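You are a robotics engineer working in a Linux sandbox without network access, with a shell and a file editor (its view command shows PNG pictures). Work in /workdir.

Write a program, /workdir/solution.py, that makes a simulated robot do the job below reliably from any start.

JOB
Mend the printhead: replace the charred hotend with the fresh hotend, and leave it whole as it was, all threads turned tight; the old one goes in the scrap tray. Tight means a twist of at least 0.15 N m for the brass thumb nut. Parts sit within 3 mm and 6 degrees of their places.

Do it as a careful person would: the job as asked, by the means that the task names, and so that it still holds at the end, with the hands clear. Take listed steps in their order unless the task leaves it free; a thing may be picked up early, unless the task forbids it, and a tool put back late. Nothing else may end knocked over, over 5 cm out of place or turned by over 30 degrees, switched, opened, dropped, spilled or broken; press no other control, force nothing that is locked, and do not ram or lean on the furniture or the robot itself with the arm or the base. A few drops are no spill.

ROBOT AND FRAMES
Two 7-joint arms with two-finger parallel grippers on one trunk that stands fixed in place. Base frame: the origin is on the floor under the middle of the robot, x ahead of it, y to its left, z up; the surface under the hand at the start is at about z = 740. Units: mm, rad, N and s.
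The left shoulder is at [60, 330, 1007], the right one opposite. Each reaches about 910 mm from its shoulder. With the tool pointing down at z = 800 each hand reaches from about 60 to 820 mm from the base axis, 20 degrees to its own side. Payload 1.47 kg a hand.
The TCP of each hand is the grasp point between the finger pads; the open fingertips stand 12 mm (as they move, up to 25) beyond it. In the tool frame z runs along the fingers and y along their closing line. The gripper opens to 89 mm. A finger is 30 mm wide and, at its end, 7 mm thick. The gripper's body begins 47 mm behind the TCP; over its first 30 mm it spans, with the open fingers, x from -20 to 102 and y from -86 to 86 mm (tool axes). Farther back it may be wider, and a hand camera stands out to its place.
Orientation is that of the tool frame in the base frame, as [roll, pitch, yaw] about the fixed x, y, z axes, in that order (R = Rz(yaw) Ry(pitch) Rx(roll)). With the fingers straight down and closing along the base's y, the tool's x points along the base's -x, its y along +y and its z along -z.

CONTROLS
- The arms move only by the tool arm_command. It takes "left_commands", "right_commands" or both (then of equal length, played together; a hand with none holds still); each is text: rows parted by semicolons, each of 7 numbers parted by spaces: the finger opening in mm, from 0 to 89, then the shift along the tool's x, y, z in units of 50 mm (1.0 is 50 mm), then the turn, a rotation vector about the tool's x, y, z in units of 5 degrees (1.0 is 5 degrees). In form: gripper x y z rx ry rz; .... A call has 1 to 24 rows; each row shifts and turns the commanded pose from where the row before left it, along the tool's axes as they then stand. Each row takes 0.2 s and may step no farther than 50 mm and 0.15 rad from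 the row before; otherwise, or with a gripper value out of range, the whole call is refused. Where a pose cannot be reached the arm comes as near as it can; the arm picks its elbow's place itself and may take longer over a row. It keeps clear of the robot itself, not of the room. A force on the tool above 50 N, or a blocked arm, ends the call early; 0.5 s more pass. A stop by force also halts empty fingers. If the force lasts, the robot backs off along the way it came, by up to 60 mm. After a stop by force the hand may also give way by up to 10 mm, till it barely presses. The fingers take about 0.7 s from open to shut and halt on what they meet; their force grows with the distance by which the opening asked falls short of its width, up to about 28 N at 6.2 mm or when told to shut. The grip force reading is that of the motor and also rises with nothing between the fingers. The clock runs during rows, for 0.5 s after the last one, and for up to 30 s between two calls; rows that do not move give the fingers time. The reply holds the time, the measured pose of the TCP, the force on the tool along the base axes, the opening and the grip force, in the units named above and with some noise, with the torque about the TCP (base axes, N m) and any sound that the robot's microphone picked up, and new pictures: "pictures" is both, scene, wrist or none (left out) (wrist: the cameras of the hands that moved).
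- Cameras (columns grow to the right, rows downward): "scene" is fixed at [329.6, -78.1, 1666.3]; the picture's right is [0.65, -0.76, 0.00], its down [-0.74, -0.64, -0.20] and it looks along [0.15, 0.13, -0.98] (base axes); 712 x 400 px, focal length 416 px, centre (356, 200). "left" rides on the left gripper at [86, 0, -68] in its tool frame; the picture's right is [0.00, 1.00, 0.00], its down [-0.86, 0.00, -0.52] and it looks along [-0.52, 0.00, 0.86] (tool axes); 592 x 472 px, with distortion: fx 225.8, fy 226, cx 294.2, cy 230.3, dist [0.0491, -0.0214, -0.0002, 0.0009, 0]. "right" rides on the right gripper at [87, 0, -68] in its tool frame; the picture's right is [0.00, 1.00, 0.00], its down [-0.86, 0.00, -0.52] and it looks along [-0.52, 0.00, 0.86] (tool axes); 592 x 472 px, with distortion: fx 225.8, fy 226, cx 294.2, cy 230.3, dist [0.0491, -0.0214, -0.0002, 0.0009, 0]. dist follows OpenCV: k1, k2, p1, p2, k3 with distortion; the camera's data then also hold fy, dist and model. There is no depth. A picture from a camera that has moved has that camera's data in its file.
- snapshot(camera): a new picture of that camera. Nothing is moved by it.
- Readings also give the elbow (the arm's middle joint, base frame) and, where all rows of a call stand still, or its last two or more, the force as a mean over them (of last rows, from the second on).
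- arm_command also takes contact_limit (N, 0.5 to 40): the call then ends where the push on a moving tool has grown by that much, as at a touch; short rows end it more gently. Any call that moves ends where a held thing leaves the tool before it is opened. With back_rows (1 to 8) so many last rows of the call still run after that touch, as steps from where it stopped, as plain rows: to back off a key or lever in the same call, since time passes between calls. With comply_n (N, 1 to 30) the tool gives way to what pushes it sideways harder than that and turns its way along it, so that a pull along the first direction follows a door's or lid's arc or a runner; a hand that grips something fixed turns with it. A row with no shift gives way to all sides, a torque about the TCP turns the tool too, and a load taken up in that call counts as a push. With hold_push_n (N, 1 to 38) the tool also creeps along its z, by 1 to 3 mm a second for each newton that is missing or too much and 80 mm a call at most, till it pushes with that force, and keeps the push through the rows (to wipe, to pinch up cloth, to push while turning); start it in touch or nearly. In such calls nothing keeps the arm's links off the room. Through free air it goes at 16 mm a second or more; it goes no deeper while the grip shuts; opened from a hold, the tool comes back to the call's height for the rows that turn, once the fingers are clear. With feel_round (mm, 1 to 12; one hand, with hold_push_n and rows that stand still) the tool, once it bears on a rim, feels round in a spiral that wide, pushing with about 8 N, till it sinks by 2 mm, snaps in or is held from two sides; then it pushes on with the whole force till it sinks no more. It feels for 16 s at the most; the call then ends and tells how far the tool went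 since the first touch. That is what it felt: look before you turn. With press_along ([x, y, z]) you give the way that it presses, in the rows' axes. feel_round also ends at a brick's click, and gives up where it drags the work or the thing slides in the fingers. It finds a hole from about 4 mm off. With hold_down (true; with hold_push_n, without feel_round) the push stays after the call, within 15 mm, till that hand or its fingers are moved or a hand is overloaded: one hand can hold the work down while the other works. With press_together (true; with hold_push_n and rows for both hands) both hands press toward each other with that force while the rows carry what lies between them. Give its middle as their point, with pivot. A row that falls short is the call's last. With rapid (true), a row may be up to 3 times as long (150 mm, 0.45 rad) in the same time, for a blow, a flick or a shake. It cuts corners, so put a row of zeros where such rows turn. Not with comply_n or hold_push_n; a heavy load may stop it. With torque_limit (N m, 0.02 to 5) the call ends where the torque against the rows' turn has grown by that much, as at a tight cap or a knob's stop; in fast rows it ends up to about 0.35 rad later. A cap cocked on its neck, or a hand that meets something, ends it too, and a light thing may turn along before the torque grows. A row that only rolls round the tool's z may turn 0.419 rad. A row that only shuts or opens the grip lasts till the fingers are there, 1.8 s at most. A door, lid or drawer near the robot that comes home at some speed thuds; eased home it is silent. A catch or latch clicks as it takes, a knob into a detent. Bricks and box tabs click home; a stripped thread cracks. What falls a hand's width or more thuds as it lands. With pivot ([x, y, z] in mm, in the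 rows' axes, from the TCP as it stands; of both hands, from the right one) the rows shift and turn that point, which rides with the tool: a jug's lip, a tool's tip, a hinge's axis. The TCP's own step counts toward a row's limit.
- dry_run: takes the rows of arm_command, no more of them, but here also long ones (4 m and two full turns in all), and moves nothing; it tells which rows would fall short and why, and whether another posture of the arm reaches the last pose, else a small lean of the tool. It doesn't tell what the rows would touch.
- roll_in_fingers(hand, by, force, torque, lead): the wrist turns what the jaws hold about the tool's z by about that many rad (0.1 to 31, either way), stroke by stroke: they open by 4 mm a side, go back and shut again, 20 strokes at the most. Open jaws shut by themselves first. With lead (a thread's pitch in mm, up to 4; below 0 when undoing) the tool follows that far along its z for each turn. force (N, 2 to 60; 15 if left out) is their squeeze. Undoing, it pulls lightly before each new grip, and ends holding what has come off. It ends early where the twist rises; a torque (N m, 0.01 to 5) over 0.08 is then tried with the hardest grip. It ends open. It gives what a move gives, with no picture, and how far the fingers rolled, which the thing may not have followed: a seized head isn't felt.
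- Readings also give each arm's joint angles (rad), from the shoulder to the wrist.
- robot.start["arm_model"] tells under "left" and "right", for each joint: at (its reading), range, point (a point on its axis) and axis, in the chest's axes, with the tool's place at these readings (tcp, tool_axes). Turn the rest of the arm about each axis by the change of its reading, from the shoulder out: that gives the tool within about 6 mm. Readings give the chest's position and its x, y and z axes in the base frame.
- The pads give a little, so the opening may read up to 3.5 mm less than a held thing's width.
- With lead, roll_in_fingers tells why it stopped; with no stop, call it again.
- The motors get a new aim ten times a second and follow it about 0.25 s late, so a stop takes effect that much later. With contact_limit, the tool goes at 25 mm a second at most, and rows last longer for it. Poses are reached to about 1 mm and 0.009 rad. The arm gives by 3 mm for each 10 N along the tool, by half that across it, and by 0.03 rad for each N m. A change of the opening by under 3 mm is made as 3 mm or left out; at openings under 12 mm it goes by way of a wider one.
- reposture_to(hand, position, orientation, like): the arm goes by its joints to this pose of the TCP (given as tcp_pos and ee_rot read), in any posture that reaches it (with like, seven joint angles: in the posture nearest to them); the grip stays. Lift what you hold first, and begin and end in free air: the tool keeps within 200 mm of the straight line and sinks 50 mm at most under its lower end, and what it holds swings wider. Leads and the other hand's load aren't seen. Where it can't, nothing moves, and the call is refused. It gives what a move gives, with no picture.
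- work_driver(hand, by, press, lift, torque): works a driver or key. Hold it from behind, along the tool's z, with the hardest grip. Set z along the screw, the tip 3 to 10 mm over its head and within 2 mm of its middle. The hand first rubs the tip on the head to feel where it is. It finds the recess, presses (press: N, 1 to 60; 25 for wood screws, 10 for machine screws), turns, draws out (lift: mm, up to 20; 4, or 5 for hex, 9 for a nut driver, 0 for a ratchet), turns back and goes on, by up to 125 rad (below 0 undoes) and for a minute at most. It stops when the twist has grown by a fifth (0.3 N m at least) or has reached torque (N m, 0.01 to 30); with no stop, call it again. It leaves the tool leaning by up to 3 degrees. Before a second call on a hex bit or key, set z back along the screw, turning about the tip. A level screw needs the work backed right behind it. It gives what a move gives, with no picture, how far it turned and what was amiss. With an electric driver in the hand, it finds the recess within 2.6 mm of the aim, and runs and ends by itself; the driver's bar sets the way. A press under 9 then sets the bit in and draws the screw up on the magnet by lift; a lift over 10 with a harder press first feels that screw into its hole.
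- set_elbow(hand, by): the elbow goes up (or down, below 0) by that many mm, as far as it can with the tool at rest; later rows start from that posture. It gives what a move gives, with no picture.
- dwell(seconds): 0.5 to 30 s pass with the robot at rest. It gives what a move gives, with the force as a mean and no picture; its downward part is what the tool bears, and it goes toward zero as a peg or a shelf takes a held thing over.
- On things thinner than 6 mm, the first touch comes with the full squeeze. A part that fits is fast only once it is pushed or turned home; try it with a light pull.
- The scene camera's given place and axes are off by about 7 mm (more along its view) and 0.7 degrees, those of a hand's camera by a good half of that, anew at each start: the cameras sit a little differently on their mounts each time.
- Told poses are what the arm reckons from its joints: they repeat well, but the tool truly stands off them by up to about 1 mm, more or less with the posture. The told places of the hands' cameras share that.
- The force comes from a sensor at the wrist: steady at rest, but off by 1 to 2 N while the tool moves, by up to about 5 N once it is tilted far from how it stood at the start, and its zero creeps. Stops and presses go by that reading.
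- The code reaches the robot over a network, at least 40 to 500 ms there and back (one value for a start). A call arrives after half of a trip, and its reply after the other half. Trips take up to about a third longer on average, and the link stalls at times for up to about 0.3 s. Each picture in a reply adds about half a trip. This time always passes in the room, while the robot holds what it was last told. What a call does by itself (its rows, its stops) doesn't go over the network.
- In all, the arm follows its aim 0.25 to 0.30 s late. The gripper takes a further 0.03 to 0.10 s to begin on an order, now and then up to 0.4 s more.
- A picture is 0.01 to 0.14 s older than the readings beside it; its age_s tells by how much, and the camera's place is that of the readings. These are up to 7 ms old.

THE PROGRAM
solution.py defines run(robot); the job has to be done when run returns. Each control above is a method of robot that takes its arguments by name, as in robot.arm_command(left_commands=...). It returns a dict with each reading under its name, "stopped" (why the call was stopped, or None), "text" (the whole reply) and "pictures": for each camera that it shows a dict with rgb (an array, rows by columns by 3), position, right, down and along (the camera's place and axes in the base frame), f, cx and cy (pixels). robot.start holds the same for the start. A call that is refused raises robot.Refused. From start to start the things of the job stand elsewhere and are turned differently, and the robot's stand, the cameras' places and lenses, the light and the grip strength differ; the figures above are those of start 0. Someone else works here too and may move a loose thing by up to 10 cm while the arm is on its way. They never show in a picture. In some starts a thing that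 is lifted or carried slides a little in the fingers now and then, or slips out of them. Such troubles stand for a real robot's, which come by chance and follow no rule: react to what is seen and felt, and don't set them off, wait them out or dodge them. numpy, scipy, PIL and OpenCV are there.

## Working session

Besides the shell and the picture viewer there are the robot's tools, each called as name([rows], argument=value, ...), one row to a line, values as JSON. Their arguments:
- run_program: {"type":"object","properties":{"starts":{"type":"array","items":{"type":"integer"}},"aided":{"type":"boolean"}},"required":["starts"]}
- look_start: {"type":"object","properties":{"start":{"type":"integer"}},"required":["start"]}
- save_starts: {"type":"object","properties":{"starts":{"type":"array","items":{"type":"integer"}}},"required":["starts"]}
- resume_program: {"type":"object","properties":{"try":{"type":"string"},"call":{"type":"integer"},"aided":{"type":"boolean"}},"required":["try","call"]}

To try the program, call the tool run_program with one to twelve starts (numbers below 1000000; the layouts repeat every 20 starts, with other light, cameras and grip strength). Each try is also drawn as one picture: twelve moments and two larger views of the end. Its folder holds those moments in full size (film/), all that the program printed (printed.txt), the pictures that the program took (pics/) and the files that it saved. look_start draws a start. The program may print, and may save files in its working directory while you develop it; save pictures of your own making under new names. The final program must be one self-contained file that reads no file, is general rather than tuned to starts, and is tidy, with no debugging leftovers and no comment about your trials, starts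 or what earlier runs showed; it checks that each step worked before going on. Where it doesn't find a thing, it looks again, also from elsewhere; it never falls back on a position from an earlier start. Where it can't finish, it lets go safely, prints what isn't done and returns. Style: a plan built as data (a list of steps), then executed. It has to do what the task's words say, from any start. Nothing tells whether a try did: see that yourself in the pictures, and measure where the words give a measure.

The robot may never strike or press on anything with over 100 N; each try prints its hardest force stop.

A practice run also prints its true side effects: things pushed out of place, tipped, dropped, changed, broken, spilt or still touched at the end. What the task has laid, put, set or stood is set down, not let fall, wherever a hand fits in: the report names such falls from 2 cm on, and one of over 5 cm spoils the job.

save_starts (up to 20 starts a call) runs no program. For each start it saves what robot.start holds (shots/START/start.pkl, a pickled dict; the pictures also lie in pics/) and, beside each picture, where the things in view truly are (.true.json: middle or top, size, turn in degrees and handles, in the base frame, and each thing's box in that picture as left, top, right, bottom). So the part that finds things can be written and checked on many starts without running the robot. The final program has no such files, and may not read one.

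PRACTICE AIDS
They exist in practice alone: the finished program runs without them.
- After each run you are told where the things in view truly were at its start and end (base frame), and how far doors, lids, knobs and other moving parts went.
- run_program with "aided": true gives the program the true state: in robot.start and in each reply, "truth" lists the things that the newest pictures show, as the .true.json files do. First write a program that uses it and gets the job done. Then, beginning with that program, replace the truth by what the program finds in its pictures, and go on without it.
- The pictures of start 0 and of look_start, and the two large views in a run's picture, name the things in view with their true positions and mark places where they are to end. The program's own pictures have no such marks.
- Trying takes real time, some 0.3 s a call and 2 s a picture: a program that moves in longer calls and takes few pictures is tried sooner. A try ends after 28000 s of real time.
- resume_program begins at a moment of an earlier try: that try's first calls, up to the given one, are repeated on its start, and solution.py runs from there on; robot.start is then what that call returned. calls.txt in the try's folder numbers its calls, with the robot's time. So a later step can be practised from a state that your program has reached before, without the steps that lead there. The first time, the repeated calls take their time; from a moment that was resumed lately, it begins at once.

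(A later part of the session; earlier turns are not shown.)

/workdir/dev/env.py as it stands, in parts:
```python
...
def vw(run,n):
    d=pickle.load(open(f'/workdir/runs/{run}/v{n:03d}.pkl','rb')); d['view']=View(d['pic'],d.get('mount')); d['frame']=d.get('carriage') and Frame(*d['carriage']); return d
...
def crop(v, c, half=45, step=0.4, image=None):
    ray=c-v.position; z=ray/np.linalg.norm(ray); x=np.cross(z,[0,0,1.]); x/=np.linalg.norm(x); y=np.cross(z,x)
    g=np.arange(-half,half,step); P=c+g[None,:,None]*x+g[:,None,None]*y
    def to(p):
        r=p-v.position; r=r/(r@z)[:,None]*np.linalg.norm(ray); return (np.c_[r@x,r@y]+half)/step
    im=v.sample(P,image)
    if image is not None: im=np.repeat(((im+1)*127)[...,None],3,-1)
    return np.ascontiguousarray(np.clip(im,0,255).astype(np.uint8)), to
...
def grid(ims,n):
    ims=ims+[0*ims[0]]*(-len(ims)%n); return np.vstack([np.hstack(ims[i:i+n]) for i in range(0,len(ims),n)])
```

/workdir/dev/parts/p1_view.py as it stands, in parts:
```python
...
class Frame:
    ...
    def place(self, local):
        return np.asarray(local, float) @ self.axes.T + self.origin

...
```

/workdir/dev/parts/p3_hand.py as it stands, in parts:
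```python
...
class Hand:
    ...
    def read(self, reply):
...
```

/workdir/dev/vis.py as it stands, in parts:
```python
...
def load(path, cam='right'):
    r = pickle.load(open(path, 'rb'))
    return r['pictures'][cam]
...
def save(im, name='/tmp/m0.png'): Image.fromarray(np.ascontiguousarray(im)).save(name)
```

```bash
cd /workdir/runs; echo ---14; cat 014_start14/log.txt | cut -c1-260 | tail -32; echo ---5; grep -n -A45 'STEP 10' 014_start5/log.txt | cut -c1-220
```

```text
---14
18 34.7 l 2 g6 [639.5, -2.3, 918.9] y-179.7 j0.29 F [-0.1, -0.4, -0.4] T 0.0 o 5.6
19 38.6 l 16 g6 [399.6, 360.1, 1018.9] y89.8 j-1.31 F [-0.1, -0.2, 0.0] T 0.0 o 5.6
# STEP 3 find the printhead with the right hand after call 19 t 38.6
20 42.5 r 15 g89 [655.5, -30.7, 920.0] y-11.4 j-2.09 F [-0.6, -0.5, -0.2] T -0.01 o 88.8
# 21 look r [655.9, -30.2, 919.6] fresh[596,-259,760]y90t0 clamp[640,-30,783]y-90t0 nut[640,-3,797]y-90t0 nut[640,-57,797]y-90t0 char[616,-30,776]y-90t0 car[640,-30,776]y-90t0 tray[640,160,761]y-90t0
22 45.2 r 2 g89 [682.2, -38.3, 850.9] y-11.5 j-2.09 F [-0.3, -0.5, 0.4] T 0.0 o 88.8
23 46.4 r 2 g89 [682.8, -37.6, 851.5] y4.0 j-2.36 F [-0.3, -0.3, 0.8] T 0.0 o 88.8 right hand out of reach, approached as far as the arm can: row 2 (row 2: joint 1 at its end (1 is at the shoulder); short by 7.0 m
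# TROUBLE a pose is out of the right arm's reach
24 47.3 r 1 g89 [682.6, -37.3, 851.5] y3.9 j-2.35 F [-0.6, -0.6, -0.1] T -0.01 o 88.8
25 48.4 r 4 g89 [681.6, -37.9, 870.7] y3.9 j-2.36 F [-0.4, -0.5, 0.4] T 0.0 o 88.8 right hand out of reach, approached as far as the arm can: row 2 (row 2: joint 1 at its end (1 is at the shoulder); short by 15.0 
# TROUBLE a pose is out of the right arm's reach
26 49.3 r 1 g89 [681.5, -38.0, 870.8] y3.9 j-2.35 F [-0.5, -0.3, 0.1] T -0.01 o 88.8
27 50.3 r 3 g89 [681.2, -38.1, 873.8] y3.9 j-2.35 F [-0.3, -0.4, 0.3] T 0.0 o 88.8 right hand out of reach, approached as far as the arm can: row 1 (row 1: joint 1 at its end (1 is at the shoulder); short by 13.0 
# TROUBLE a pose is out of the right arm's reach
28 51.2 r 1 g89 [681.5, -39.4, 873.4] y3.9 j-2.36 F [-0.6, -0.4, 0.1] T 0.0 o 88.8
29 52.1 r 3 g89 [681.5, -41.1, 881.6] y3.4 j-2.36 F [-0.5, -0.7, 0.5] T 0.0 o 88.8 right hand out of reach, approached as far as the arm can: row 1 (row 1: joint 1 at its end (1 is at the shoulder); short by 7.0 m
# TROUBLE a pose is out of the right arm's reach
30 53.2 r 1 g89 [680.9, -41.9, 881.5] y3.4 j-2.36 F [-0.5, -0.4, -0.1] T 0.0 o 88.8
31 54.1 r 2 g89 [680.9, -41.8, 881.6] y3.5 j-2.36 F [-0.4, -0.5, 0.1] T 0.0 o 88.8 right hand out of reach, approached as far as the arm can: row 1 (row 1: joint 1 at its end (1 is at the shoulder); short by 19.0 
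# TROUBLE a pose is out of the right arm's reach
32 55.0 r 1 g89 [680.9, -41.8, 881.6] y3.5 j-2.36 F [-0.4, -0.5, 0.0] T 0.0 o 88.8
33 56.0 r 2 g89 [680.3, -42.5, 888.4] y3.5 j-2.36 F [-0.8, -0.5, 0.2] T -0.01 o 88.8 right hand out of reach, approached as far as the arm can: row 1 (row 1: joint 1 at its end (1 is at the shoulder); short by 12.0 
# TROUBLE a pose is out of the right arm's reach
34 56.9 r 1 g89 [680.3, -42.6, 888.4] y3.4 j-2.36 F [-0.4, -0.7, 0.4] T 0.0 o 88.8
35 57.8 r 2 g89 [680.9, -43.9, 893.2] y3.4 j-2.36 F [-0.3, -0.4, 0.1] T -0.01 o 88.8 right hand out of reach, approached as far as the arm can: row 1 (row 1: joint 1 at its end (1 is at the shoulder); short by 11.0 
# TROUBLE a pose is out of the right arm's reach
36 58.7 r 1 g89 [680.0, -44.8, 893.0] y2.9 j-2.36 F [0.1, -0.7, 0.2] T -0.01 o 88.8
37 59.6 r 2 g89 [680.2, -44.8, 893.4] y3.0 j-2.36 F [0.3, -0.4, 0.2] T -0.01 o 88.8 right hand out of reach, approached as far as the arm can: row 1 (row 1: joint 1 at its end (1 is at the shoulder); short by 13.0 
# TROUBLE a pose is out of the right arm's reach
38 60.5 r 1 g89 [680.3, -45.0, 893.2] y2.9 j-2.36 F [-0.3, -0.1, 0.3] T 0.0 o 88.8
39 61.5 r 1 g89 [680.0, -45.1, 899.0] y3.0 j-2.36 F [-0.4, -0.7, 0.0] T 0.0 o 88.8 right hand out of reach, approached as far as the arm can: row 1 (row 1: joint 1 at its end (1 is at the shoulder); short by 19.0 
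# TROUBLE a pose is out of the right arm's reach
---5
214:# STEP 10 seat the fresh hotend after call 182 t 357.8
215-183 361.6 r 15 g89 [469.8, 20.5, 854.0] y-179.9 j0.03 F [-0.5, -0.4, 0.1] T 0.0 o 88.5
216-# 184 look r [469.7, 20.5, 854.0] fresh[470,-183,760]y-179t0 clamp[393,106,756]y-90t0 nut[490,103,756]y-7t0 nut[491,-65,756]y-50t0 char[492,208,764]y-90t0 car[490,20,776]y-90t0 tray[490,210,761]y-90t0
217-# carriage [0.1  0.08 0.  ] 0.249
218-185 366.1 r 11 g89 [419.9, -110.8, 915.4] y-16.9 j-2.76 F [-0.5, -0.4, 0.0] T 0.0 o 88.5
219-# 186 look r [420.0, -110.7, 915.6] fresh[470,-183,760]y-179t0 clamp[393,106,756]y-90t0 nut[490,103,756]y-7t0 nut[491,-65,756]y-50t0 char[492,208,764]y-90t0 car[490,20,776]y-90t0 tray[490,210,761]y-90t0
220-# sightings [[-23.0, -184.0]]
221-187 369.5 r 3 g89 [491.6, -170.3, 845.6] y-17.0 j-2.86 F [-0.3, -0.2, 0.1] T 0.0 o 88.5
222-188 371.8 r 3 g89 [485.2, -183.2, 846.6] y-45.8 j-2.44 F [-0.4, -0.1, -0.2] T 0.0 o 88.5
223-# 189 look r [485.2, -183.2, 846.5] fresh[470,-183,760]y-179t0 clamp[393,106,756]y-90t0 nut[490,103,756]y-7t0 nut[491,-65,756]y-50t0 char[492,208,764]y-90t0 car[490,20,776]y-90t0 tray[490,210,761]y-90t0
224-190 375.0 r 5 g89 [450.5, -181.9, 846.6] y-136.1 j-1.08 F [-0.2, -0.3, 0.3] T 0.0 o 88.5
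225-# 191 look r [450.6, -181.7, 846.3] fresh[470,-183,760]y-179t0 clamp[393,106,756]y-90t0 nut[490,103,756]y-7t0 nut[491,-65,756]y-50t0 char[492,208,764]y-90t0 car[490,20,776]y-90t0 tray[490,210,761]y-90t0
226-192 377.9 r 5 g89 [449.6, -145.5, 845.6] y134.1 j0.46 F [-0.6, 0.3, -0.4] T 0.0 o 88.5
227-# 193 look r [449.6, -145.7, 845.5] fresh[470,-183,760]y-179t0 clamp[393,106,756]y-90t0 nut[490,103,756]y-7t0 nut[491,-65,756]y-50t0 char[492,208,764]y-90t0 car[490,20,776]y-90t0 tray[490,210,761]y-90t0
228-194 381.1 r 5 g89 [486.2, -146.1, 845.4] y44.2 j1.97 F [0.0, 0.0, 0.0] T 0.0 o 88.5
229-# 195 look r [486.1, -147.0, 845.9] fresh[470,-183,760]y-179t0 clamp[393,106,756]y-90t0 nut[490,103,756]y-7t0 nut[491,-65,756]y-50t0 char[492,208,764]y-90t0 car[490,20,776]y-90t0 tray[490,210,761]y-90t0
230-# fit [0.67 0.77 0.7  2.13]
231-# LOCATED fresh [ -20.63 -203.89   11.29] az -89 tilt 3 rating 2.127 ('err', [0.4, -1.0, 1.2], -179.0, 0)
232-# grip [-28.   0.   0.] 91.0 [16.   6.6  0.   1.   0. ] cost -1.088 clear 4.4
233-196 390.5 r 3 g27 [469.4, -155.2, 842.1] y91.0 j1.15 F [-0.5, 0.2, -0.1] T -0.01 o 27.3
234-197 391.9 r 2 g27 [470.6, -156.4, 807.9] y90.4 j1.14 F [-0.2, -0.1, -0.1] T 0.01 o 27.3
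235-198 392.9 r 1 g27 [469.7, -156.8, 806.0] y90.9 j1.13 F [-0.1, -0.4, -0.1] T 0.0 o 27.3
236-199 394.0 r 1 g27 [470.4, -155.9, 802.8] y90.9 j1.13 F [-0.5, 0.0, -0.1] T 0.01 o 27.3
237-200 395.1 r 1 g27 [470.6, -155.9, 800.8] y90.4 j1.13 F [-0.3, 0.0, 0.0] T 0.0 o 27.3
238-201 397.4 r 6 g27 [470.6, -156.1, 781.9] y90.4 j1.12 F [-0.7, -0.4, 0.3] T 0.0 o 27.3 contact_limit=3.0 TOUCH
239-202 398.8 r 1 g0 [472.6, -156.1, 782.0] y90.3 j1.12 F [4.5, -0.4, -0.3] T -0.03 o 16.8
240-203 400.1 r 12 g0 [472.7, -156.1, 783.0] y90.2 j1.12 F [1.1, -0.9, 2.1] T -0.02 o 17.2 contact_limit=8.0 TOUCH
241-204 401.2 r 1 g0 [472.6, -156.1, 783.0] y90.2 j1.12 F [3.6, -1.0, 2.5] T -0.03 o 17.2 contact_limit=12.0
242-205 402.8 r 1 g28 [472.5, -156.1, 783.0] y90.2 j1.12 F [-0.5, -0.2, -0.6] T 0.0 o 28.5
243-206 404.1 r 2 g28 [470.4, -155.5, 815.9] y90.7 j1.14 F [-0.3, 0.0, -0.4] T 0.0 o 28.5
244-# TROUBLE the fresh hotend is stuck
245-207 405.3 r 2 g28 [470.9, -155.7, 846.4] y90.7 j1.16 F [-0.2, 0.2, -0.3] T 0.0 o 28.5
246-208 406.3 r 1 g28 [471.0, -155.4, 846.1] y90.7 j1.16 F [0.1, 0.2, 0.2] T 0.0 o 28.5
247-209 409.0 r 9 g89 [470.4, 20.3, 855.0] y-180.0 j0.06 F [-0.5, -0.5, -0.1] T 0.0 o 88.9
248-# 210 look r [470.2, 19.9, 855.2] fresh[474,-184,760]y-171t5 clamp[393,106,756]y-90t0 nut[490,103,756]y-7t0 nut[491,-65,756]y-50t0 char[492,208,764]y-90t0 car[490,20,776]y-90t0 tray[490,210,761]y-90t0
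249-# carriage [ 0.12 -0.06  0.  ] 0.243
250-211 412.4 r 6 g89 [448.6, -184.0, 845.5] y-179.9 j-0.38 F [-0.2, 0.3, -0.4] T 0.0 o 88.9
251-212 414.6 r 7 g89 [482.8, -206.9, 845.9] y-66.6 j-2.16 F [0.2, 0.1, -0.1] T 0.0 o 88.9
252-# 213 look r [482.5, -206.9, 846.0] fresh[474,-184,760]y-171t5 clamp[393,106,756]y-90t0 nut[490,103,756]y-7t0 nut[491,-65,756]y-50t0 char[492,208,764]y-90t0 car[490,20,776]y-90t0 tray[490,210,761]y-90t0
253-214 417.6 r 5 g89 [449.5, -194.0, 846.7] y-156.9 j-0.76 F [-0.1, 0.0, 0.1] T 0.0 o 88.9
254-# 215 look r [449.9, -194.0, 846.6] fresh[474,-184,760]y-171t5 clamp[393,106,756]y-90t0 nut[490,103,756]y-7t0 nut[491,-65,756]y-50t0 char[492,208,764]y-90t0 car[490,20,776]y-90t0 tray[490,210,761]y-90t0
255-216 420.8 r 5 g89 [463.2, -161.3, 845.8] y112.7 j0.78 F [-0.3, 0.0, 0.0] T 0.0 o 88.9
256-# 217 look r [463.1, -161.4, 845.8] fresh[474,-184,760]y-171t5 clamp[393,106,756]y-90t0 nut[490,103,756]y-7t0 nut[491,-65,756]y-50t0 char[492,208,764]y-90t0 car[490,20,776]y-90t0 tray[490,210,761]y-90t0
257-218 423.8 r 5 g89 [496.1, -173.8, 846.3] y23.3 j2.25 F [-0.4, 0.3, -0.4] T 0.0 o 88.9
258-# 219 look r [496.1, -174.4, 846.2] fresh[474,-184,760]y-171t5 clamp[393,106,756]y-90t0 nut[490,103,756]y-7t0 nut[491,-65,756]y-50t0 char[492,208,764]y-90t0 car[490,20,776]y-90t0 tray[490,210,761]y-90t0
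259-# fit [0.62 0.78 0.71 2.12]
```

View /workdir/runs/014_start7/film.png

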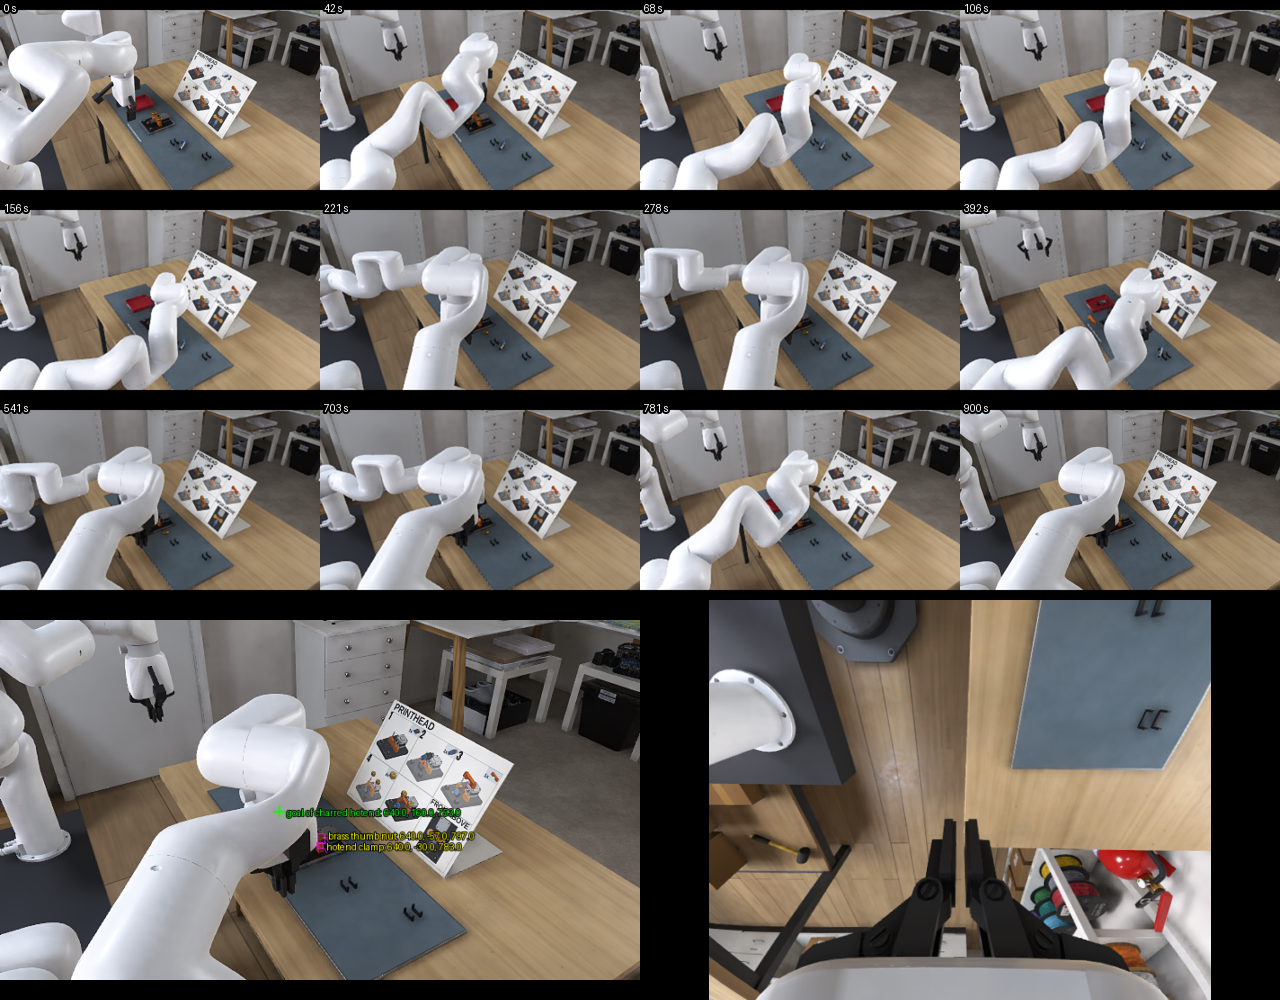

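```bash
cd /workdir/dev; cat env.py | head -70; cd ../runs; grep -E '^# ([0-9]+ look|STEP)' 014_start7/log.txt | cut -c1-120 | tail -32
```

```text
import sys, glob, pickle, json, time, numpy as np, cv2
from scipy.spatial.transform import Rotation as Rot
from scipy.optimize import least_squares, minimize
from scipy import ndimage
from PIL import Image
sys.path.insert(0, '/workdir/dev')
def note(*a): pass
from collections import namedtuple
from vis import zoom, save
for _f in sorted(glob.glob('/workdir/dev/parts/p[012]*.py')): exec(open(_f).read())
np.set_printoptions(precision=2, suppress=True, linewidth=180)
S12 = [1, 3, 5, 6, 7, 8, 9, 10, 11, 15, 16, 17]
def rep(s, n, run='006'): return pickle.load(open(f'/workdir/runs/{run}_start{s}/{n}.pkl', 'rb'))
def pic(s, n, run='006'): return list(rep(s, n, run)['pictures'].values())[0]
def car(s): return pickle.load(open(f'/workdir/runs/006_start{s}/c.pkl', 'rb'))
def pics(run):
    return sorted(glob.glob(f'/workdir/runs/{run}/pics/*.png'))
def loadpic(f):
    d=json.load(open(f[:-4]+'.json')); d['rgb']=np.array(Image.open(f).convert('RGB')); return d
def state(run,index=-1):
    L=[eval(l) for l in open(f'/workdir/runs/{run}/states.txt')]
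    return L[-1] if index==-1 else [s for s in L if s['index']==index][0]
def vw(run,n):
    d=pickle.load(open(f'/workdir/runs/{run}/v{n:03d}.pkl','rb')); d['view']=View(d['pic'],d.get('mount')); d['frame']=d.get('carriage') and Frame(*d['carriage']); return d
def looks(run): return [int(f[-7:-4]) for f in sorted(glob.glob(f'/workdir/runs/{run}/v*.pkl'))]
def crop(v, c, half=45, step=0.4, image=None):
    ray=c-v.position; z=ray/np.linalg.norm(ray); x=np.cross(z,[0,0,1.]); x/=np.linalg.norm(x); y=np.cross(z,x)
    g=np.arange(-half,half,step); P=c+g[None,:,None]*x+g[:,None,None]*y
    def to(p):
        r=p-v.position; r=r/(r@z)[:,None]*np.linalg.norm(ray); return (np.c_[r@x,r@y]+half)/step
    im=v.sample(P,image)
    if image is not None: im=np.repeat(((im+1)*127)[...,None],3,-1)
    return np.ascontiguousarray(np.clip(im,0,255).astype(np.uint8)), to
def overlay(v, c, shape, pose, **kw):
    im,to=crop(v,c,**kw)
    if pose is not None:
        p=pose.place(shape.points); a=shape.areas@pose.axes.T; k=np.einsum('ij,ij->i',a,v.position-p)>0
        for u in to(p[k]).round().astype(int): cv2.circle(im,tuple(u.tolist()),0,(0,255,0))
    return im
def grid(ims,n):
    ims=ims+[0*ims[0]]*(-len(ims)%n); return np.vstack([np.hstack(ims[i:i+n]) for i in range(0,len(ims),n)])
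# 221 look r [613.7, -159.6, 914.0] fresh[702,-296,760]y-47t100 clamp[542,54,756]y-89t0 nut[640,53,756]y-35t0 nut[639,-1
# 238 look r [593.5, -157.1, 844.7] fresh[569,-163,760]y91t107 clamp[542,54,756]y-89t0 nut[640,53,756]y-35t0 nut[639,-11
# 240 look r [574.0, -186.0, 845.4] fresh[569,-163,760]y91t107 clamp[542,54,756]y-89t0 nut[640,53,756]y-35t0 nut[639,-11
# 242 look r [545.5, -168.0, 845.0] fresh[569,-163,760]y91t107 clamp[542,54,756]y-89t0 nut[640,53,756]y-35t0 nut[639,-11
# 244 look r [563.4, -136.8, 844.2] fresh[569,-163,760]y91t107 clamp[542,54,756]y-89t0 nut[640,53,756]y-35t0 nut[639,-11
# 256 look r [586.8, -30.1, 810.7] fresh[615,-30,793]y91t108 clamp[542,54,756]y-89t0 nut[640,53,756]y-35t0 nut[639,-114,
# 263 look r [588.1, -30.3, 810.2] fresh[616,-30,793]y90t108 clamp[542,54,756]y-89t0 nut[640,53,756]y-35t0 nut[639,-114,
# 270 look r [588.2, -31.1, 809.3] fresh[616,-31,792]y90t108 clamp[542,54,756]y-89t0 nut[640,53,756]y-35t0 nut[639,-114,
# STEP 11 clear the right hand after call 282 t 504.8
# STEP 12 put the clamp back after call 284 t 509.9
# 286 look l [619.2, -31.0, 853.3] fresh[616,-30,776]y89t108 clamp[542,54,756]y-89t0 nut[640,53,756]y-35t0 nut[639,-114,
# 289 look l [555.9, 73.7, 844.9] fresh[616,-30,776]y89t108 clamp[542,54,756]y-89t0 nut[640,53,756]y-35t0 nut[639,-114,7
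# 291 look l [521.7, 67.5, 846.3] fresh[616,-30,776]y89t108 clamp[542,54,756]y-89t0 nut[640,53,756]y-35t0 nut[639,-114,7
# 293 look l [527.5, 33.0, 845.4] fresh[616,-30,776]y89t108 clamp[542,54,756]y-89t0 nut[640,53,756]y-35t0 nut[639,-114,7
# 295 look l [562.9, 40.0, 845.4] fresh[616,-30,776]y89t108 clamp[542,54,756]y-89t0 nut[640,53,756]y-35t0 nut[639,-114,7
# 305 look l [639.0, -30.9, 832.9] fresh[616,-30,776]y89t108 clamp[640,-31,816]y-90t0 nut[640,53,756]y-35t0 nut[639,-114
# STEP 13 screw the left thumb nut on tight after call 317 t 570.1
# 320 look l [619.0, -30.5, 854.2] fresh[616,-30,776]y89t108 clamp[640,-30,783]y-90t0 nut[640,53,756]y-35t0 nut[639,-114
# 323 look l [655.8, 72.7, 846.0] fresh[616,-30,776]y89t108 clamp[640,-30,783]y-90t0 nut[640,53,756]y-35t0 nut[639,-114,
# 325 look l [620.0, 68.2, 846.0] fresh[616,-30,776]y89t108 clamp[640,-30,783]y-90t0 nut[640,53,756]y-35t0 nut[639,-114,
# 327 look l [624.9, 33.6, 845.6] fresh[616,-30,776]y89t108 clamp[640,-30,783]y-90t0 nut[640,53,756]y-35t0 nut[639,-114,
# 329 look l [660.0, 36.5, 845.2] fresh[616,-30,776]y89t108 clamp[640,-30,783]y-90t0 nut[640,53,756]y-35t0 nut[639,-114,
# 339 look l [638.8, -3.7, 837.0] fresh[616,-30,776]y89t108 clamp[640,-30,783]y-90t0 nut[640,-3,816]y-36t1 nut[639,-114,
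# STEP 14 clear the left hand after call 410 t 726.9
# STEP 15 screw the right thumb nut on tight after call 412 t 732.7
# 414 look r [619.5, -32.0, 852.5] fresh[616,-30,776]y89t108 clamp[640,-30,783]y-90t0 nut[640,-3,797]y-46t0 nut[639,-114
# 417 look r [638.3, -89.2, 844.3] fresh[616,-30,776]y89t108 clamp[640,-30,783]y-90t0 nut[640,-3,797]y-46t0 nut[639,-114
# 419 look r [614.0, -115.2, 844.9] fresh[616,-30,776]y89t108 clamp[640,-30,783]y-90t0 nut[640,-3,797]y-46t0 nut[639,-11
# 421 look r [639.7, -140.5, 845.1] fresh[616,-30,776]y89t108 clamp[640,-30,783]y-90t0 nut[640,-3,797]y-46t0 nut[639,-11
# 423 look r [663.8, -113.4, 844.3] fresh[616,-30,776]y89t108 clamp[640,-30,783]y-90t0 nut[640,-3,797]y-46t0 nut[639,-11
# 433 look r [639.2, -57.6, 837.5] fresh[616,-30,776]y89t108 clamp[640,-30,783]y-90t0 nut[640,-3,797]y-46t0 nut[640,-57,
# STEP 16 clear the right hand after call 504 t 895.3
```

```bash
cd /workdir/runs; grep -E '^(23|25|39) ' 014_start14/log.txt | cut -c1-400; ls 014_start14; grep -n -i -B1 -A12 'out of reach' 014_start14/calls.txt | head -40; grep -E '^# (grip|LOCATED|TROUBLE)' 014_start5/log.txt | tail -26
```

```text
23 46.4 r 2 g89 [682.8, -37.6, 851.5] y4.0 j-2.36 F [-0.3, -0.3, 0.8] T 0.0 o 88.8 right hand out of reach, approached as far as the arm can: row 2 (row 2: joint 1 at its end (1 is at the shoulder); short by 7.0 m
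25 48.4 r 4 g89 [681.6, -37.9, 870.7] y3.9 j-2.36 F [-0.4, -0.5, 0.4] T 0.0 o 88.8 right hand out of reach, approached as far as the arm can: row 2 (row 2: joint 1 at its end (1 is at the shoulder); short by 15.0 
39 61.5 r 1 g89 [680.0, -45.1, 899.0] y3.0 j-2.36 F [-0.4, -0.7, 0.0] T 0.0 o 88.8 right hand out of reach, approached as far as the arm can: row 1 (row 1: joint 1 at its end (1 is at the shoulder); short by 19.0 
calls.txt
film
film.png
log.txt
pics
printed.txt
solution.py
states.txt
v002.pkl
v004.pkl
v007.pkl
v009.pkl
v011.pkl
v013.pkl
v021.pkl
# LOCATED char [  2.33 187.91  15.09] az 1 tilt 2 rating 1.153 ('err', [-0.1, 0.4, 1.2], -90.0, 0)
# grip [-28.  -0.  -0.] -180.0 [16.   6.6  0.   1.   0. ] cost 11.529 clear 7.536
# LOCATED fresh [ -20.63 -203.89   11.29] az -89 tilt 3 rating 2.127 ('err', [0.4, -1.0, 1.2], -179.0, 0)
# grip [-28.   0.   0.] 91.0 [16.   6.6  0.   1.   0. ] cost -1.088 clear 4.4
# TROUBLE the fresh hotend is stuck
# LOCATED fresh [ -16.76 -204.33   11.61] az -81 tilt 2 rating 2.12 ('err', [0.4, -0.5, 1.6], -171.0, 5)
# grip [-28.   0.   0.] 99.0 [16.   6.6  0.   1.   0. ] cost -1.144 clear 4.4
# TROUBLE the fresh hotend is stuck
# LOCATED fresh [ -13.05 -203.48   11.22] az -77 tilt 2 rating 2.143 ('err', [-0.0, -0.6, 1.2], -167.0, 0)
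# grip [-28.   0.   0.] 103.0 [16.   6.6  0.   1.   0. ] cost -0.811 clear 4.4
# TROUBLE the fresh hotend is stuck
# LOCATED fresh [ -12.06 -203.19   11.17] az -75 tilt 2 rating 2.122 ('err', [-0.1, -0.5, 1.1], -165.0, 0)
# grip [-28.  -0.   0.] 105.0 [16.   6.6  0.   1.   0. ] cost -0.647 clear 4.4
# TROUBLE the fresh hotend is stuck
# LOCATED fresh [ -11.27 -203.37   11.17] az -73 tilt 2 rating 2.126 ('err', [-0.2, -0.6, 1.1], -163.0, 0)
# grip [-28.  -0.   0.] 107.0 [16.   6.6  0.   1.   0. ] cost -0.642 clear 4.4
# TROUBLE the fresh hotend is stuck
# LOCATED fresh [  -9.72 -203.32   11.22] az -71 tilt 2 rating 2.129 ('err', [-0.1, -0.3, 1.2], -161.0, 0)
# grip [-28.  -0.   0.] 109.0 [16.   6.6  0.   1.   0. ] cost -0.792 clear 4.4
# TROUBLE the fresh hotend is stuck
# LOCATED fresh [  -8.88 -202.77   11.05] az -69 tilt 2 rating 2.136 ('err', [-0.1, 0.1, 1.0], -159.0, 0)
# grip [-28.   0.   0.] 111.0 [16.   6.6  0.   1.   0. ] cost -0.466 clear 4.4
# TROUBLE the fresh hotend is stuck
# LOCATED fresh [  -8.33 -202.97   11.41] az -67 tilt 2 rating 2.137 ('err', [-0.2, -0.0, 1.4], -157.0, 0)
# grip [-28.   0.   0.] 113.0 [16.   6.6  0.   1.   0. ] cost -0.461 clear 4.4
# TROUBLE the fresh hotend is stuck
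```

```bash
cd /workdir/dev; cat > /tmp/b1.py <<'E'
exec(open('/workdir/dev/env.py').read())
ims=[]
d=vw('014_start7',414); ims.append(crop(d['view'], d['frame'].place([-20,0,27.]),half=60,step=0.35)[0])
d=vw('014_start7',286); ims.append(crop(d['view'], d['frame'].place([-20,0,27.]),half=60,step=0.35)[0])
for n in (186,189,191,193,195,213):
    d=vw('014_start5',n); ims.append(crop(d['view'], np.array([470,-173,755.]),half=60,step=0.35)[0])
save(grid(ims,4))
E
python3 /tmp/b1.py; sed -n 1,40p parts/p2b_find.py; cat parts/p1_view.py | sed -n 60,152p
```

```text
def ring(middle, radius, count=36):
    angles = np.linspace(0, 2 * np.pi, count, endpoint=False)
    return middle + radius * np.stack([np.cos(angles), np.sin(angles), 0 * angles], -1)


def find_tray(view, carriage):
    """The scrap tray's frame on the board with x along its length, or None."""
    patch = Patch(view, carriage.place([0.0, 0.0, TRAY_RIM]), (260, 520), 2.0)
    mask = ndimage.binary_fill_holes(ndimage.binary_closing(colour_mask(patch.rgb, "red"), iterations=3))
    for _, _, points in blobs(patch, mask, 6000, 24000):
        middle, sides, angle = cv2.minAreaRect(points[:, :2].astype(np.float32))
        if np.all(np.abs(np.sort(sides) - np.sort(TRAY_SIZE) - 8.0) < 18.0):
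            return Frame([*middle, carriage.origin[2]], np.radians(angle + (90.0 if sides[1] > sides[0] else 0.0)))
    return None


def bare_board(patch):
    """Which cells of a patch at the board's height show nothing but the smooth, even board."""
    board = colour_mask(patch.rgb, "board") & patch.seen
    if board.sum() < 100:
        return board
    usual = np.median(patch.rgb[board], axis=0)
    light = grey(patch.rgb) / usual.mean()
    tint = np.linalg.norm(patch.rgb / np.maximum(light, 0.01)[..., None] - usual, axis=-1) / usual.mean()
    rough = ndimage.morphological_gradient(ndimage.gaussian_filter(light, 0.6), 3) > 0.2
    covered = ndimage.binary_closing(rough | (light < 0.45) | (light > 1.7) | (tint > 0.25), np.ones((5, 5)))
    labels, _ = ndimage.label(patch.seen & ~covered)
    return (labels > 0) & (np.bincount(labels.ravel())[labels] * patch.cell ** 2 > 2500)


def free_spot(view, wish, size, yaw, allowed):
    """The allowed place nearest to `wish` where a rectangle of that size and yaw lies on bare board, or None."""
    patch = Patch(view, wish, 110.0 + np.array(size) / 2, 1.5, yaw)
    fits = ndimage.minimum_filter(bare_board(patch), [int(side / patch.cell) | 1 for side in size], mode="constant")
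    places = patch.points[fits]
    return next(filter(allowed, places[np.argsort(np.linalg.norm(places - wish, axis=-1))]), None)
        k1, k2, p1, p2, k3 = self.dist
        r2 = np.minimum(x * x + y * y, 3.0)
        gain = 1 + k1 * r2 + k2 * r2 ** 2 + k3 * r2 ** 3
        u = x * gain + 2 * p1 * x * y + p2 * (r2 + 2 * x * x)
        v = y * gain + p1 * (r2 + 2 * y * y) + 2 * p2 * x * y
        return np.stack([u, v], -1) * self.focal + self.centre

    def shows(self, points, margin=3):
        uv = self.project(points)
        size = np.array(self.rgb.shape[1::-1])
        return np.all((uv > margin) & (uv < size - 1 - margin), axis=-1)

    def on_level(self, point, z):
        """Where the line of sight through `point` meets the height z."""
        ray = np.asarray(point, float) - self.position
        return self.position + ray * (z - self.position[2]) / ray[2]

    def sample(self, points, image=None):
        uv = self.project(points).astype(np.float32)
        grid = uv if uv.ndim == 3 else uv[None]
        values = cv2.remap(self.rgb if image is None else image, grid[..., 0], grid[..., 1], cv2.INTER_CUBIC)
        return values if uv.ndim == 3 else values[0]


class Patch:
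    """A level piece of a view as if seen from straight above; rows run along x, columns along y."""

    def __init__(self, view, middle, half, cell, yaw=0.0):
        self.frame, self.cell = Frame(middle, yaw), cell
        self.half = np.round(np.broadcast_to(half, 2) / cell).astype(int)
        x, y = np.meshgrid(*[np.arange(-n, n + 1) * cell for n in self.half], indexing="ij")
        self.points = self.frame.place(np.stack([x, y, 0 * x], -1))
        self.rgb = np.clip(view.sample(self.points), 0, 255)
        self.seen = view.shows(self.points)

    def point(self, row, column):
        x, y = (np.array([row, column]) - self.half) * self.cell
        return self.frame.place([x, y, 0.0])

    def index(self, points):
        return self.frame.local(points)[..., :2] / self.cell + self.half


def peak(score):
    """Sub-cell place and value of a map's highest point."""
    index = np.unravel_index(np.argmax(score), score.shape)
    place = np.array(index, float)
    for axis in (0, 1):
        if 0 < index[axis] < score.shape[axis] - 1:
            step = np.eye(2, dtype=int)[axis]
            low, mid, high = (score[tuple(index + k * step)] for k in (-1, 0, 1))
            place[axis] += 0.5 * (low - high) / min(low - 2 * mid + high, -1e-9)
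    return place, float(score[index])


def spot_scores(image, cell, radius, rim):
    """How well each cell looks like the middle of a dark disc on a brighter ground (-1 to 1)."""
    n = int(round((radius + rim) / cell))
    r = np.hypot(*np.mgrid[-n:n + 1, -n:n + 1]) * cell
    inside = (r <= radius + rim).astype(np.float32)
    model = np.clip((r - radius) / max(0.7, cell) + 0.5, 0, 1).astype(np.float32)
    model = (model - (model * inside).sum() / inside.sum()) * inside
    image = (image - image.mean()).astype(np.float32)
    total, squares = cv2.filter2D(image, -1, inside), cv2.filter2D(image * image, -1, inside)
    spread = np.maximum(squares - total * total / inside.sum(), 0) + 16.0 * inside.sum()
    return cv2.filter2D(image, -1, model) / np.sqrt(spread * (model * model).sum())


def find_spot(view, guess, radius, rim, search, channel):
    """The best dark disc within `search` of a guess, on its level: (place, score)."""
    patch = Patch(view, guess, search + radius + rim, 0.2)
    score = spot_scores(channel(patch.rgb), patch.cell, radius, rim)
    whole = ndimage.minimum_filter(patch.seen, int(2 * radius / patch.cell))
    score[(np.linalg.norm(patch.points - guess, axis=-1) > search) | ~whole] = -1
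    index, value = peak(score)
    return patch.point(*index), value


def grey(rgb):
    return rgb.mean(-1)


def warmth(rgb):
    return rgb[..., 0] - rgb[..., 2]


def hsv(rgb):
    h, s, v = cv2.split(cv2.cvtColor(np.ascontiguousarray(rgb / 255.0, np.float32), cv2.COLOR_RGB2HSV))
    return h, s, v


def redness(rgb):
    return rgb[..., 0]
```

View /tmp/m0.png

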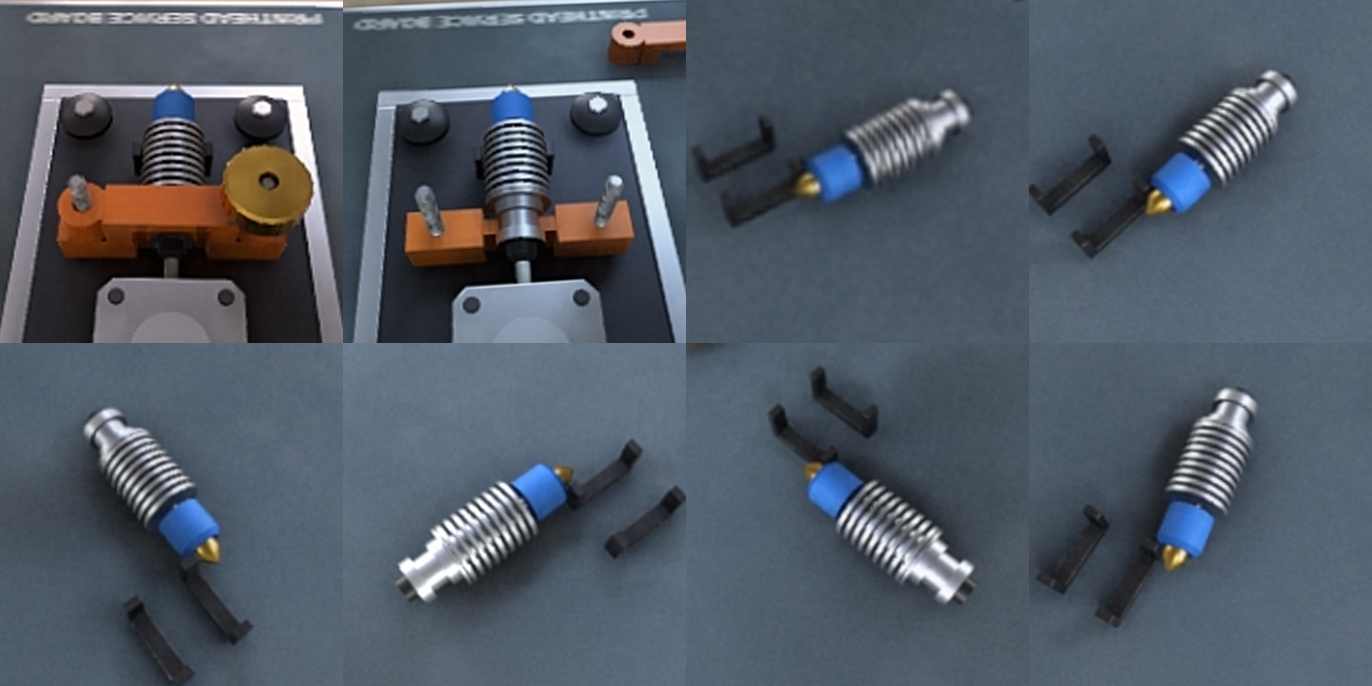

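```bash
cd /workdir; ls shots | head -30; python3 - <<'E'
import pickle, numpy as np, glob
np.set_printoptions(precision=3, suppress=True, linewidth=200)
d=pickle.load(open('shots/14/start.pkl','rb'))
print(d.keys())
for s in ('left','right'):
    m=d['arm_model'][s]
    print(s); 
    if isinstance(m,dict):
        for k,v in m.items():
            if isinstance(v,list) and isinstance(v[0],dict):
                for j in v: print('  ',j)
            else: print(k,v)
for i in range(20):
    d=pickle.load(open(f'shots/{i}/start.pkl','rb'))
    print(i, np.array(d['left_joint angles']), d['left_elbow'], np.array(d['right_joint angles']), d['right_elbow'], d['right_tcp_pos'])
E
cat runs/014_start14/calls.txt | sed -n 18,26p | cut -c1-300; ls runs/014_start14/pics | head; cat runs/014_start14/pics/*021*json 2>/dev/null | head -c 1500
```

```text
0
1
10
11
12
13
14
15
16
17
18
19
2
3
4
5
6
7
8
9
dict_keys(['stopped', 'text', 't', 'left_tcp_pos', 'left_ee_rot', 'left_contact_force', 'left_ft_torque', 'left_opening', 'left_gripper_force', 'left_joint angles', 'left_elbow', 'right_tcp_pos', 'right_ee_rot', 'right_contact_force', 'right_ft_torque', 'right_opening', 'right_gripper_force', 'right_joint angles', 'right_elbow', 'chest position', 'chest axes', 'pictures', 'arm_model'])
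left
at [0.88383, -0.29479, -0.21729, 2.04797, -0.06423, 1.3823, -2.45393]
range [[-3.05433, 3.05433], [-2.02458, 2.05949], [-3.05433, 3.05433], [-0.05236, 3.15905], [-3.05433, 3.05433], [-1.65806, 3.10669], [-3.05433, 3.05433]]
point [[60.0, 330.0, 0.0], [60.0, 330.0, 0.0], [6.0, 395.8, 280.4], [45.9, 365.1, 295.3], [320.2, 146.2, 307.1], [320.2, 146.2, 307.1], [378.9, 98.0, 210.1]]
axis [[0.0, 0.0, -1.0], [0.7732, 0.6342, 0.0], [0.1843, -0.2247, -0.9569], [0.6242, 0.7788, -0.0626], [-0.7591, 0.6235, 0.1874], [0.6347, 0.7727, 0.0004], [-0.0002, -0.0003, 1.0]]
slides [False, False, False, False, False, False, False]
tcp [379.0, 98.0, 60.3]
tool_axes [[-1.0, 0.0001, -0.0002], [0.0001, 1.0, 0.0003], [0.0002, 0.0003, -1.0]]
right
at [1.43326, -0.49463, -0.821, 2.01097, -0.35657, 1.48789, -2.43456]
range [[-3.05433, 3.05433], [-2.02458, 2.05949], [-3.05433, 3.05433], [-0.05236, 3.15905], [-3.05433, 3.05433], [-1.65806, 3.10669], [-3.05433, 3.05433]]
point [[60.0, -330.0, 0.0], [60.0, -330.0, 0.0], [40.9, -467.8, 257.9], [83.3, -441.9, 274.9], [365.0, -236.9, 319.1], [365.0, -236.9, 319.1], [422.9, -187.6, 222.1]]
axis [[0.0, 0.0, 1.0], [-0.9905, 0.1372, 0.0], [-0.0651, -0.4703, 0.8801], [-0.5867, 0.7315, 0.3475], [0.758, 0.647, -0.0823], [-0.6493, 0.7606, -0.0004], [0.0007, 0.0001, -1.0]]
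slides [False, False, False, False, False, False, False]
tcp [423.0, -187.6, 72.3]
tool_axes [[-1.0, 0.0004, -0.0007], [0.0004, 1.0, 0.0001], [0.0007, 0.0001, -1.0]]
0 [ 1.529 -0.529 -1.105  2.077 -0.482  1.347 -2.541] [102.0, 459.2, 1272.1] [-1.255  0.445  1.693  1.937 -0.463  1.292 -2.557] [146.8, -428.1, 1274.0] [519.9, -222.9, 1000.1]
1 [ 0.67  -0.34  -0.274  2.204 -0.094  1.267 -2.704] [30.0, 372.1, 1300.0] [ 0.815 -0.157 -0.304  1.95  -0.049  1.342 -2.615] [74.0, -337.8, 1304.1] [445.3, -126.7, 1055.5]
2 [ 0.682 -0.297 -0.257  2.089 -0.077  1.34  -2.686] [39.9, 364.0, 1301.8] [ 1.365 -0.616 -0.789  2.14  -0.426  1.473 -2.421] [68.1, -474.1, 1266.9] [407.7, -218.7, 1058.4]
3 [ 1.054 -0.333 -0.361  1.997 -0.119  1.461 -2.419] [52.0, 382.0, 1300.1] [ 1.33  -0.7   -0.719  2.068 -0.44   1.63  -2.429] [56.0, -491.8, 1256.9] [391.3, -246.9, 1101.2]
4 [ 1.155 -0.3   -0.628  2.009 -0.178  1.381 -2.559] [70.1, 385.0, 1299.0] [ 1.431 -0.494 -0.817  1.995 -0.356  1.503 -2.44 ] [83.2, -442.1, 1282.2] [423.1, -189.6, 1084.8]
5 [ 0.625 -0.438 -0.269  2.087 -0.112  1.478 -2.749] [4.9, 387.1, 1294.0] [ 1.063 -0.201 -0.555  2.101 -0.112  1.213 -2.585] [76.9, -355.8, 1303.1] [441.3, -139.6, 1008.8]
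6 [ 0.675 -0.288 -0.26   2.208 -0.079  1.215 -2.69 ] [41.9, 362.1, 1302.1] [ 1.04  -0.4   -0.368  2.044 -0.141  1.473 -2.429] [41.0, -399.1, 1295.9] [369.5, -129.6, 1092.3]
7 [ 1.403 -0.374 -0.972  2.157 -0.326  1.22  -2.56 ] [90.0, 416.0, 1290.9] [ 1.426 -0.471 -0.885  2.196 -0.375  1.276 -2.429] [85.0, -438.0, 1282.9] [425.8, -182.1, 1006.8]
8 [ 0.991 -0.18  -0.468  1.957 -0.082  1.346 -2.594] [76.2, 348.0, 1304.1] [ 1.422 -0.543 -0.838  2.126 -0.401  1.412 -2.414] [80.9, -456.1, 1276.0] [418.9, -195.8, 1045.7]
9 [ 1.145 -0.471 -0.831  2.004 -0.344  1.473 -2.735] [54.0, 438.1, 1284.0] [ 0.834 -0.335 -0.192  2.037 -0.063  1.435 -2.48 ] [34.8, -372.0, 1301.0] [374.5, -114.8, 1084.2]
10 [ 1.061 -0.379 -0.815  2.201 -0.29   1.22  -2.756] [57.0, 414.0, 1293.0] [ 0.7   -0.127 -0.192  2.046 -0.026  1.22  -2.625] [76.9, -328.8, 1304.0] [446.9, -120.7, 1012.8]
11 [ 0.899 -0.154 -0.387  2.047 -0.061  1.237 -2.606] [78.0, 339.9, 1304.0] [ 1.422 -0.511 -0.812  2.023 -0.37   1.494 -2.433] [80.9, -446.0, 1280.0] [421.1, -193.5, 1079.0]
12 [ 0.693 -0.26  -0.248  2.087 -0.065  1.307 -2.672] [47.9, 357.0, 1302.9] [ 0.977 -0.185 -0.456  1.957 -0.082  1.353 -2.595] [75.1, -349.1, 1304.1] [443.4, -132.8, 1057.6]
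13 [ 0.686 -0.29  -0.258  2.112 -0.075  1.311 -2.683] [42.0, 362.0, 1301.7] [ 1.33  -0.702 -0.719  2.07  -0.442  1.632 -2.431] [55.1, -492.9, 1256.0] [390.9, -248.0, 1100.2]
14 [ 0.883 -0.295 -0.218  2.047 -0.065  1.382 -2.454] [46.0, 365.0, 1301.9] [ 1.433 -0.494 -0.82   2.011 -0.356  1.487 -2.435] [83.0, -442.1, 1281.8] [422.9, -187.6, 1079.3]
15 [ 0.667 -0.356 -0.271  2.136 -0.096  1.349 -2.709] [26.0, 374.9, 1299.0] [ 1.494 -0.394 -0.881  1.993 -0.307  1.415 -2.44 ] [94.0, -414.9, 1289.9] [434.7, -158.7, 1063.2]
16 [ 1.    -0.176 -0.476  1.99  -0.084  1.311 -2.592] [77.0, 348.0, 1304.0] [ 1.299 -0.764 -0.698  2.11  -0.463  1.655 -2.429] [46.1, -505.9, 1246.0] [379.9, -264.0, 1097.6]
17 [ 0.25   0.054  0.286  1.845 -0.016  1.244 -2.599] [119.9, 299.2, 1297.0] [ 1.332 -0.686 -0.747  2.129 -0.445  1.555 -2.424] [58.0, -490.0, 1258.0] [396.0, -239.1, 1075.7]
18 [ 1.084 -0.419 -0.738  1.951 -0.279  1.511 -2.733] [52.2, 420.8, 1290.1] [ 0.742 -0.14  -0.234  2.012 -0.035  1.265 -2.621] [75.0, -332.9, 1303.8] [446.2, -122.7, 1028.5]
19 [ 0.688 -0.267 -0.251  2.126 -0.068  1.278 -2.677] [46.0, 358.1, 1303.0] [ 1.475 -0.422 -0.86   1.981 -0.319  1.452 -2.44 ] [91.1, -422.9, 1288.1] [432.1, -167.6, 1074.4]
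18 34.7 s arm_command
19 38.6 s arm_command
20 42.5 s arm_command
21 43.4 s arm_command
22 45.2 s arm_command
23 46.4 s arm_command
24 47.3 s arm_command
25 48.4 s arm_command
26 49.3 s arm_command
000_left.json
000_left.png
000_right.json
000_right.png
000_scene.json
000_scene.png
002_left.json
002_left.png
005_left.json
005_left.png
```

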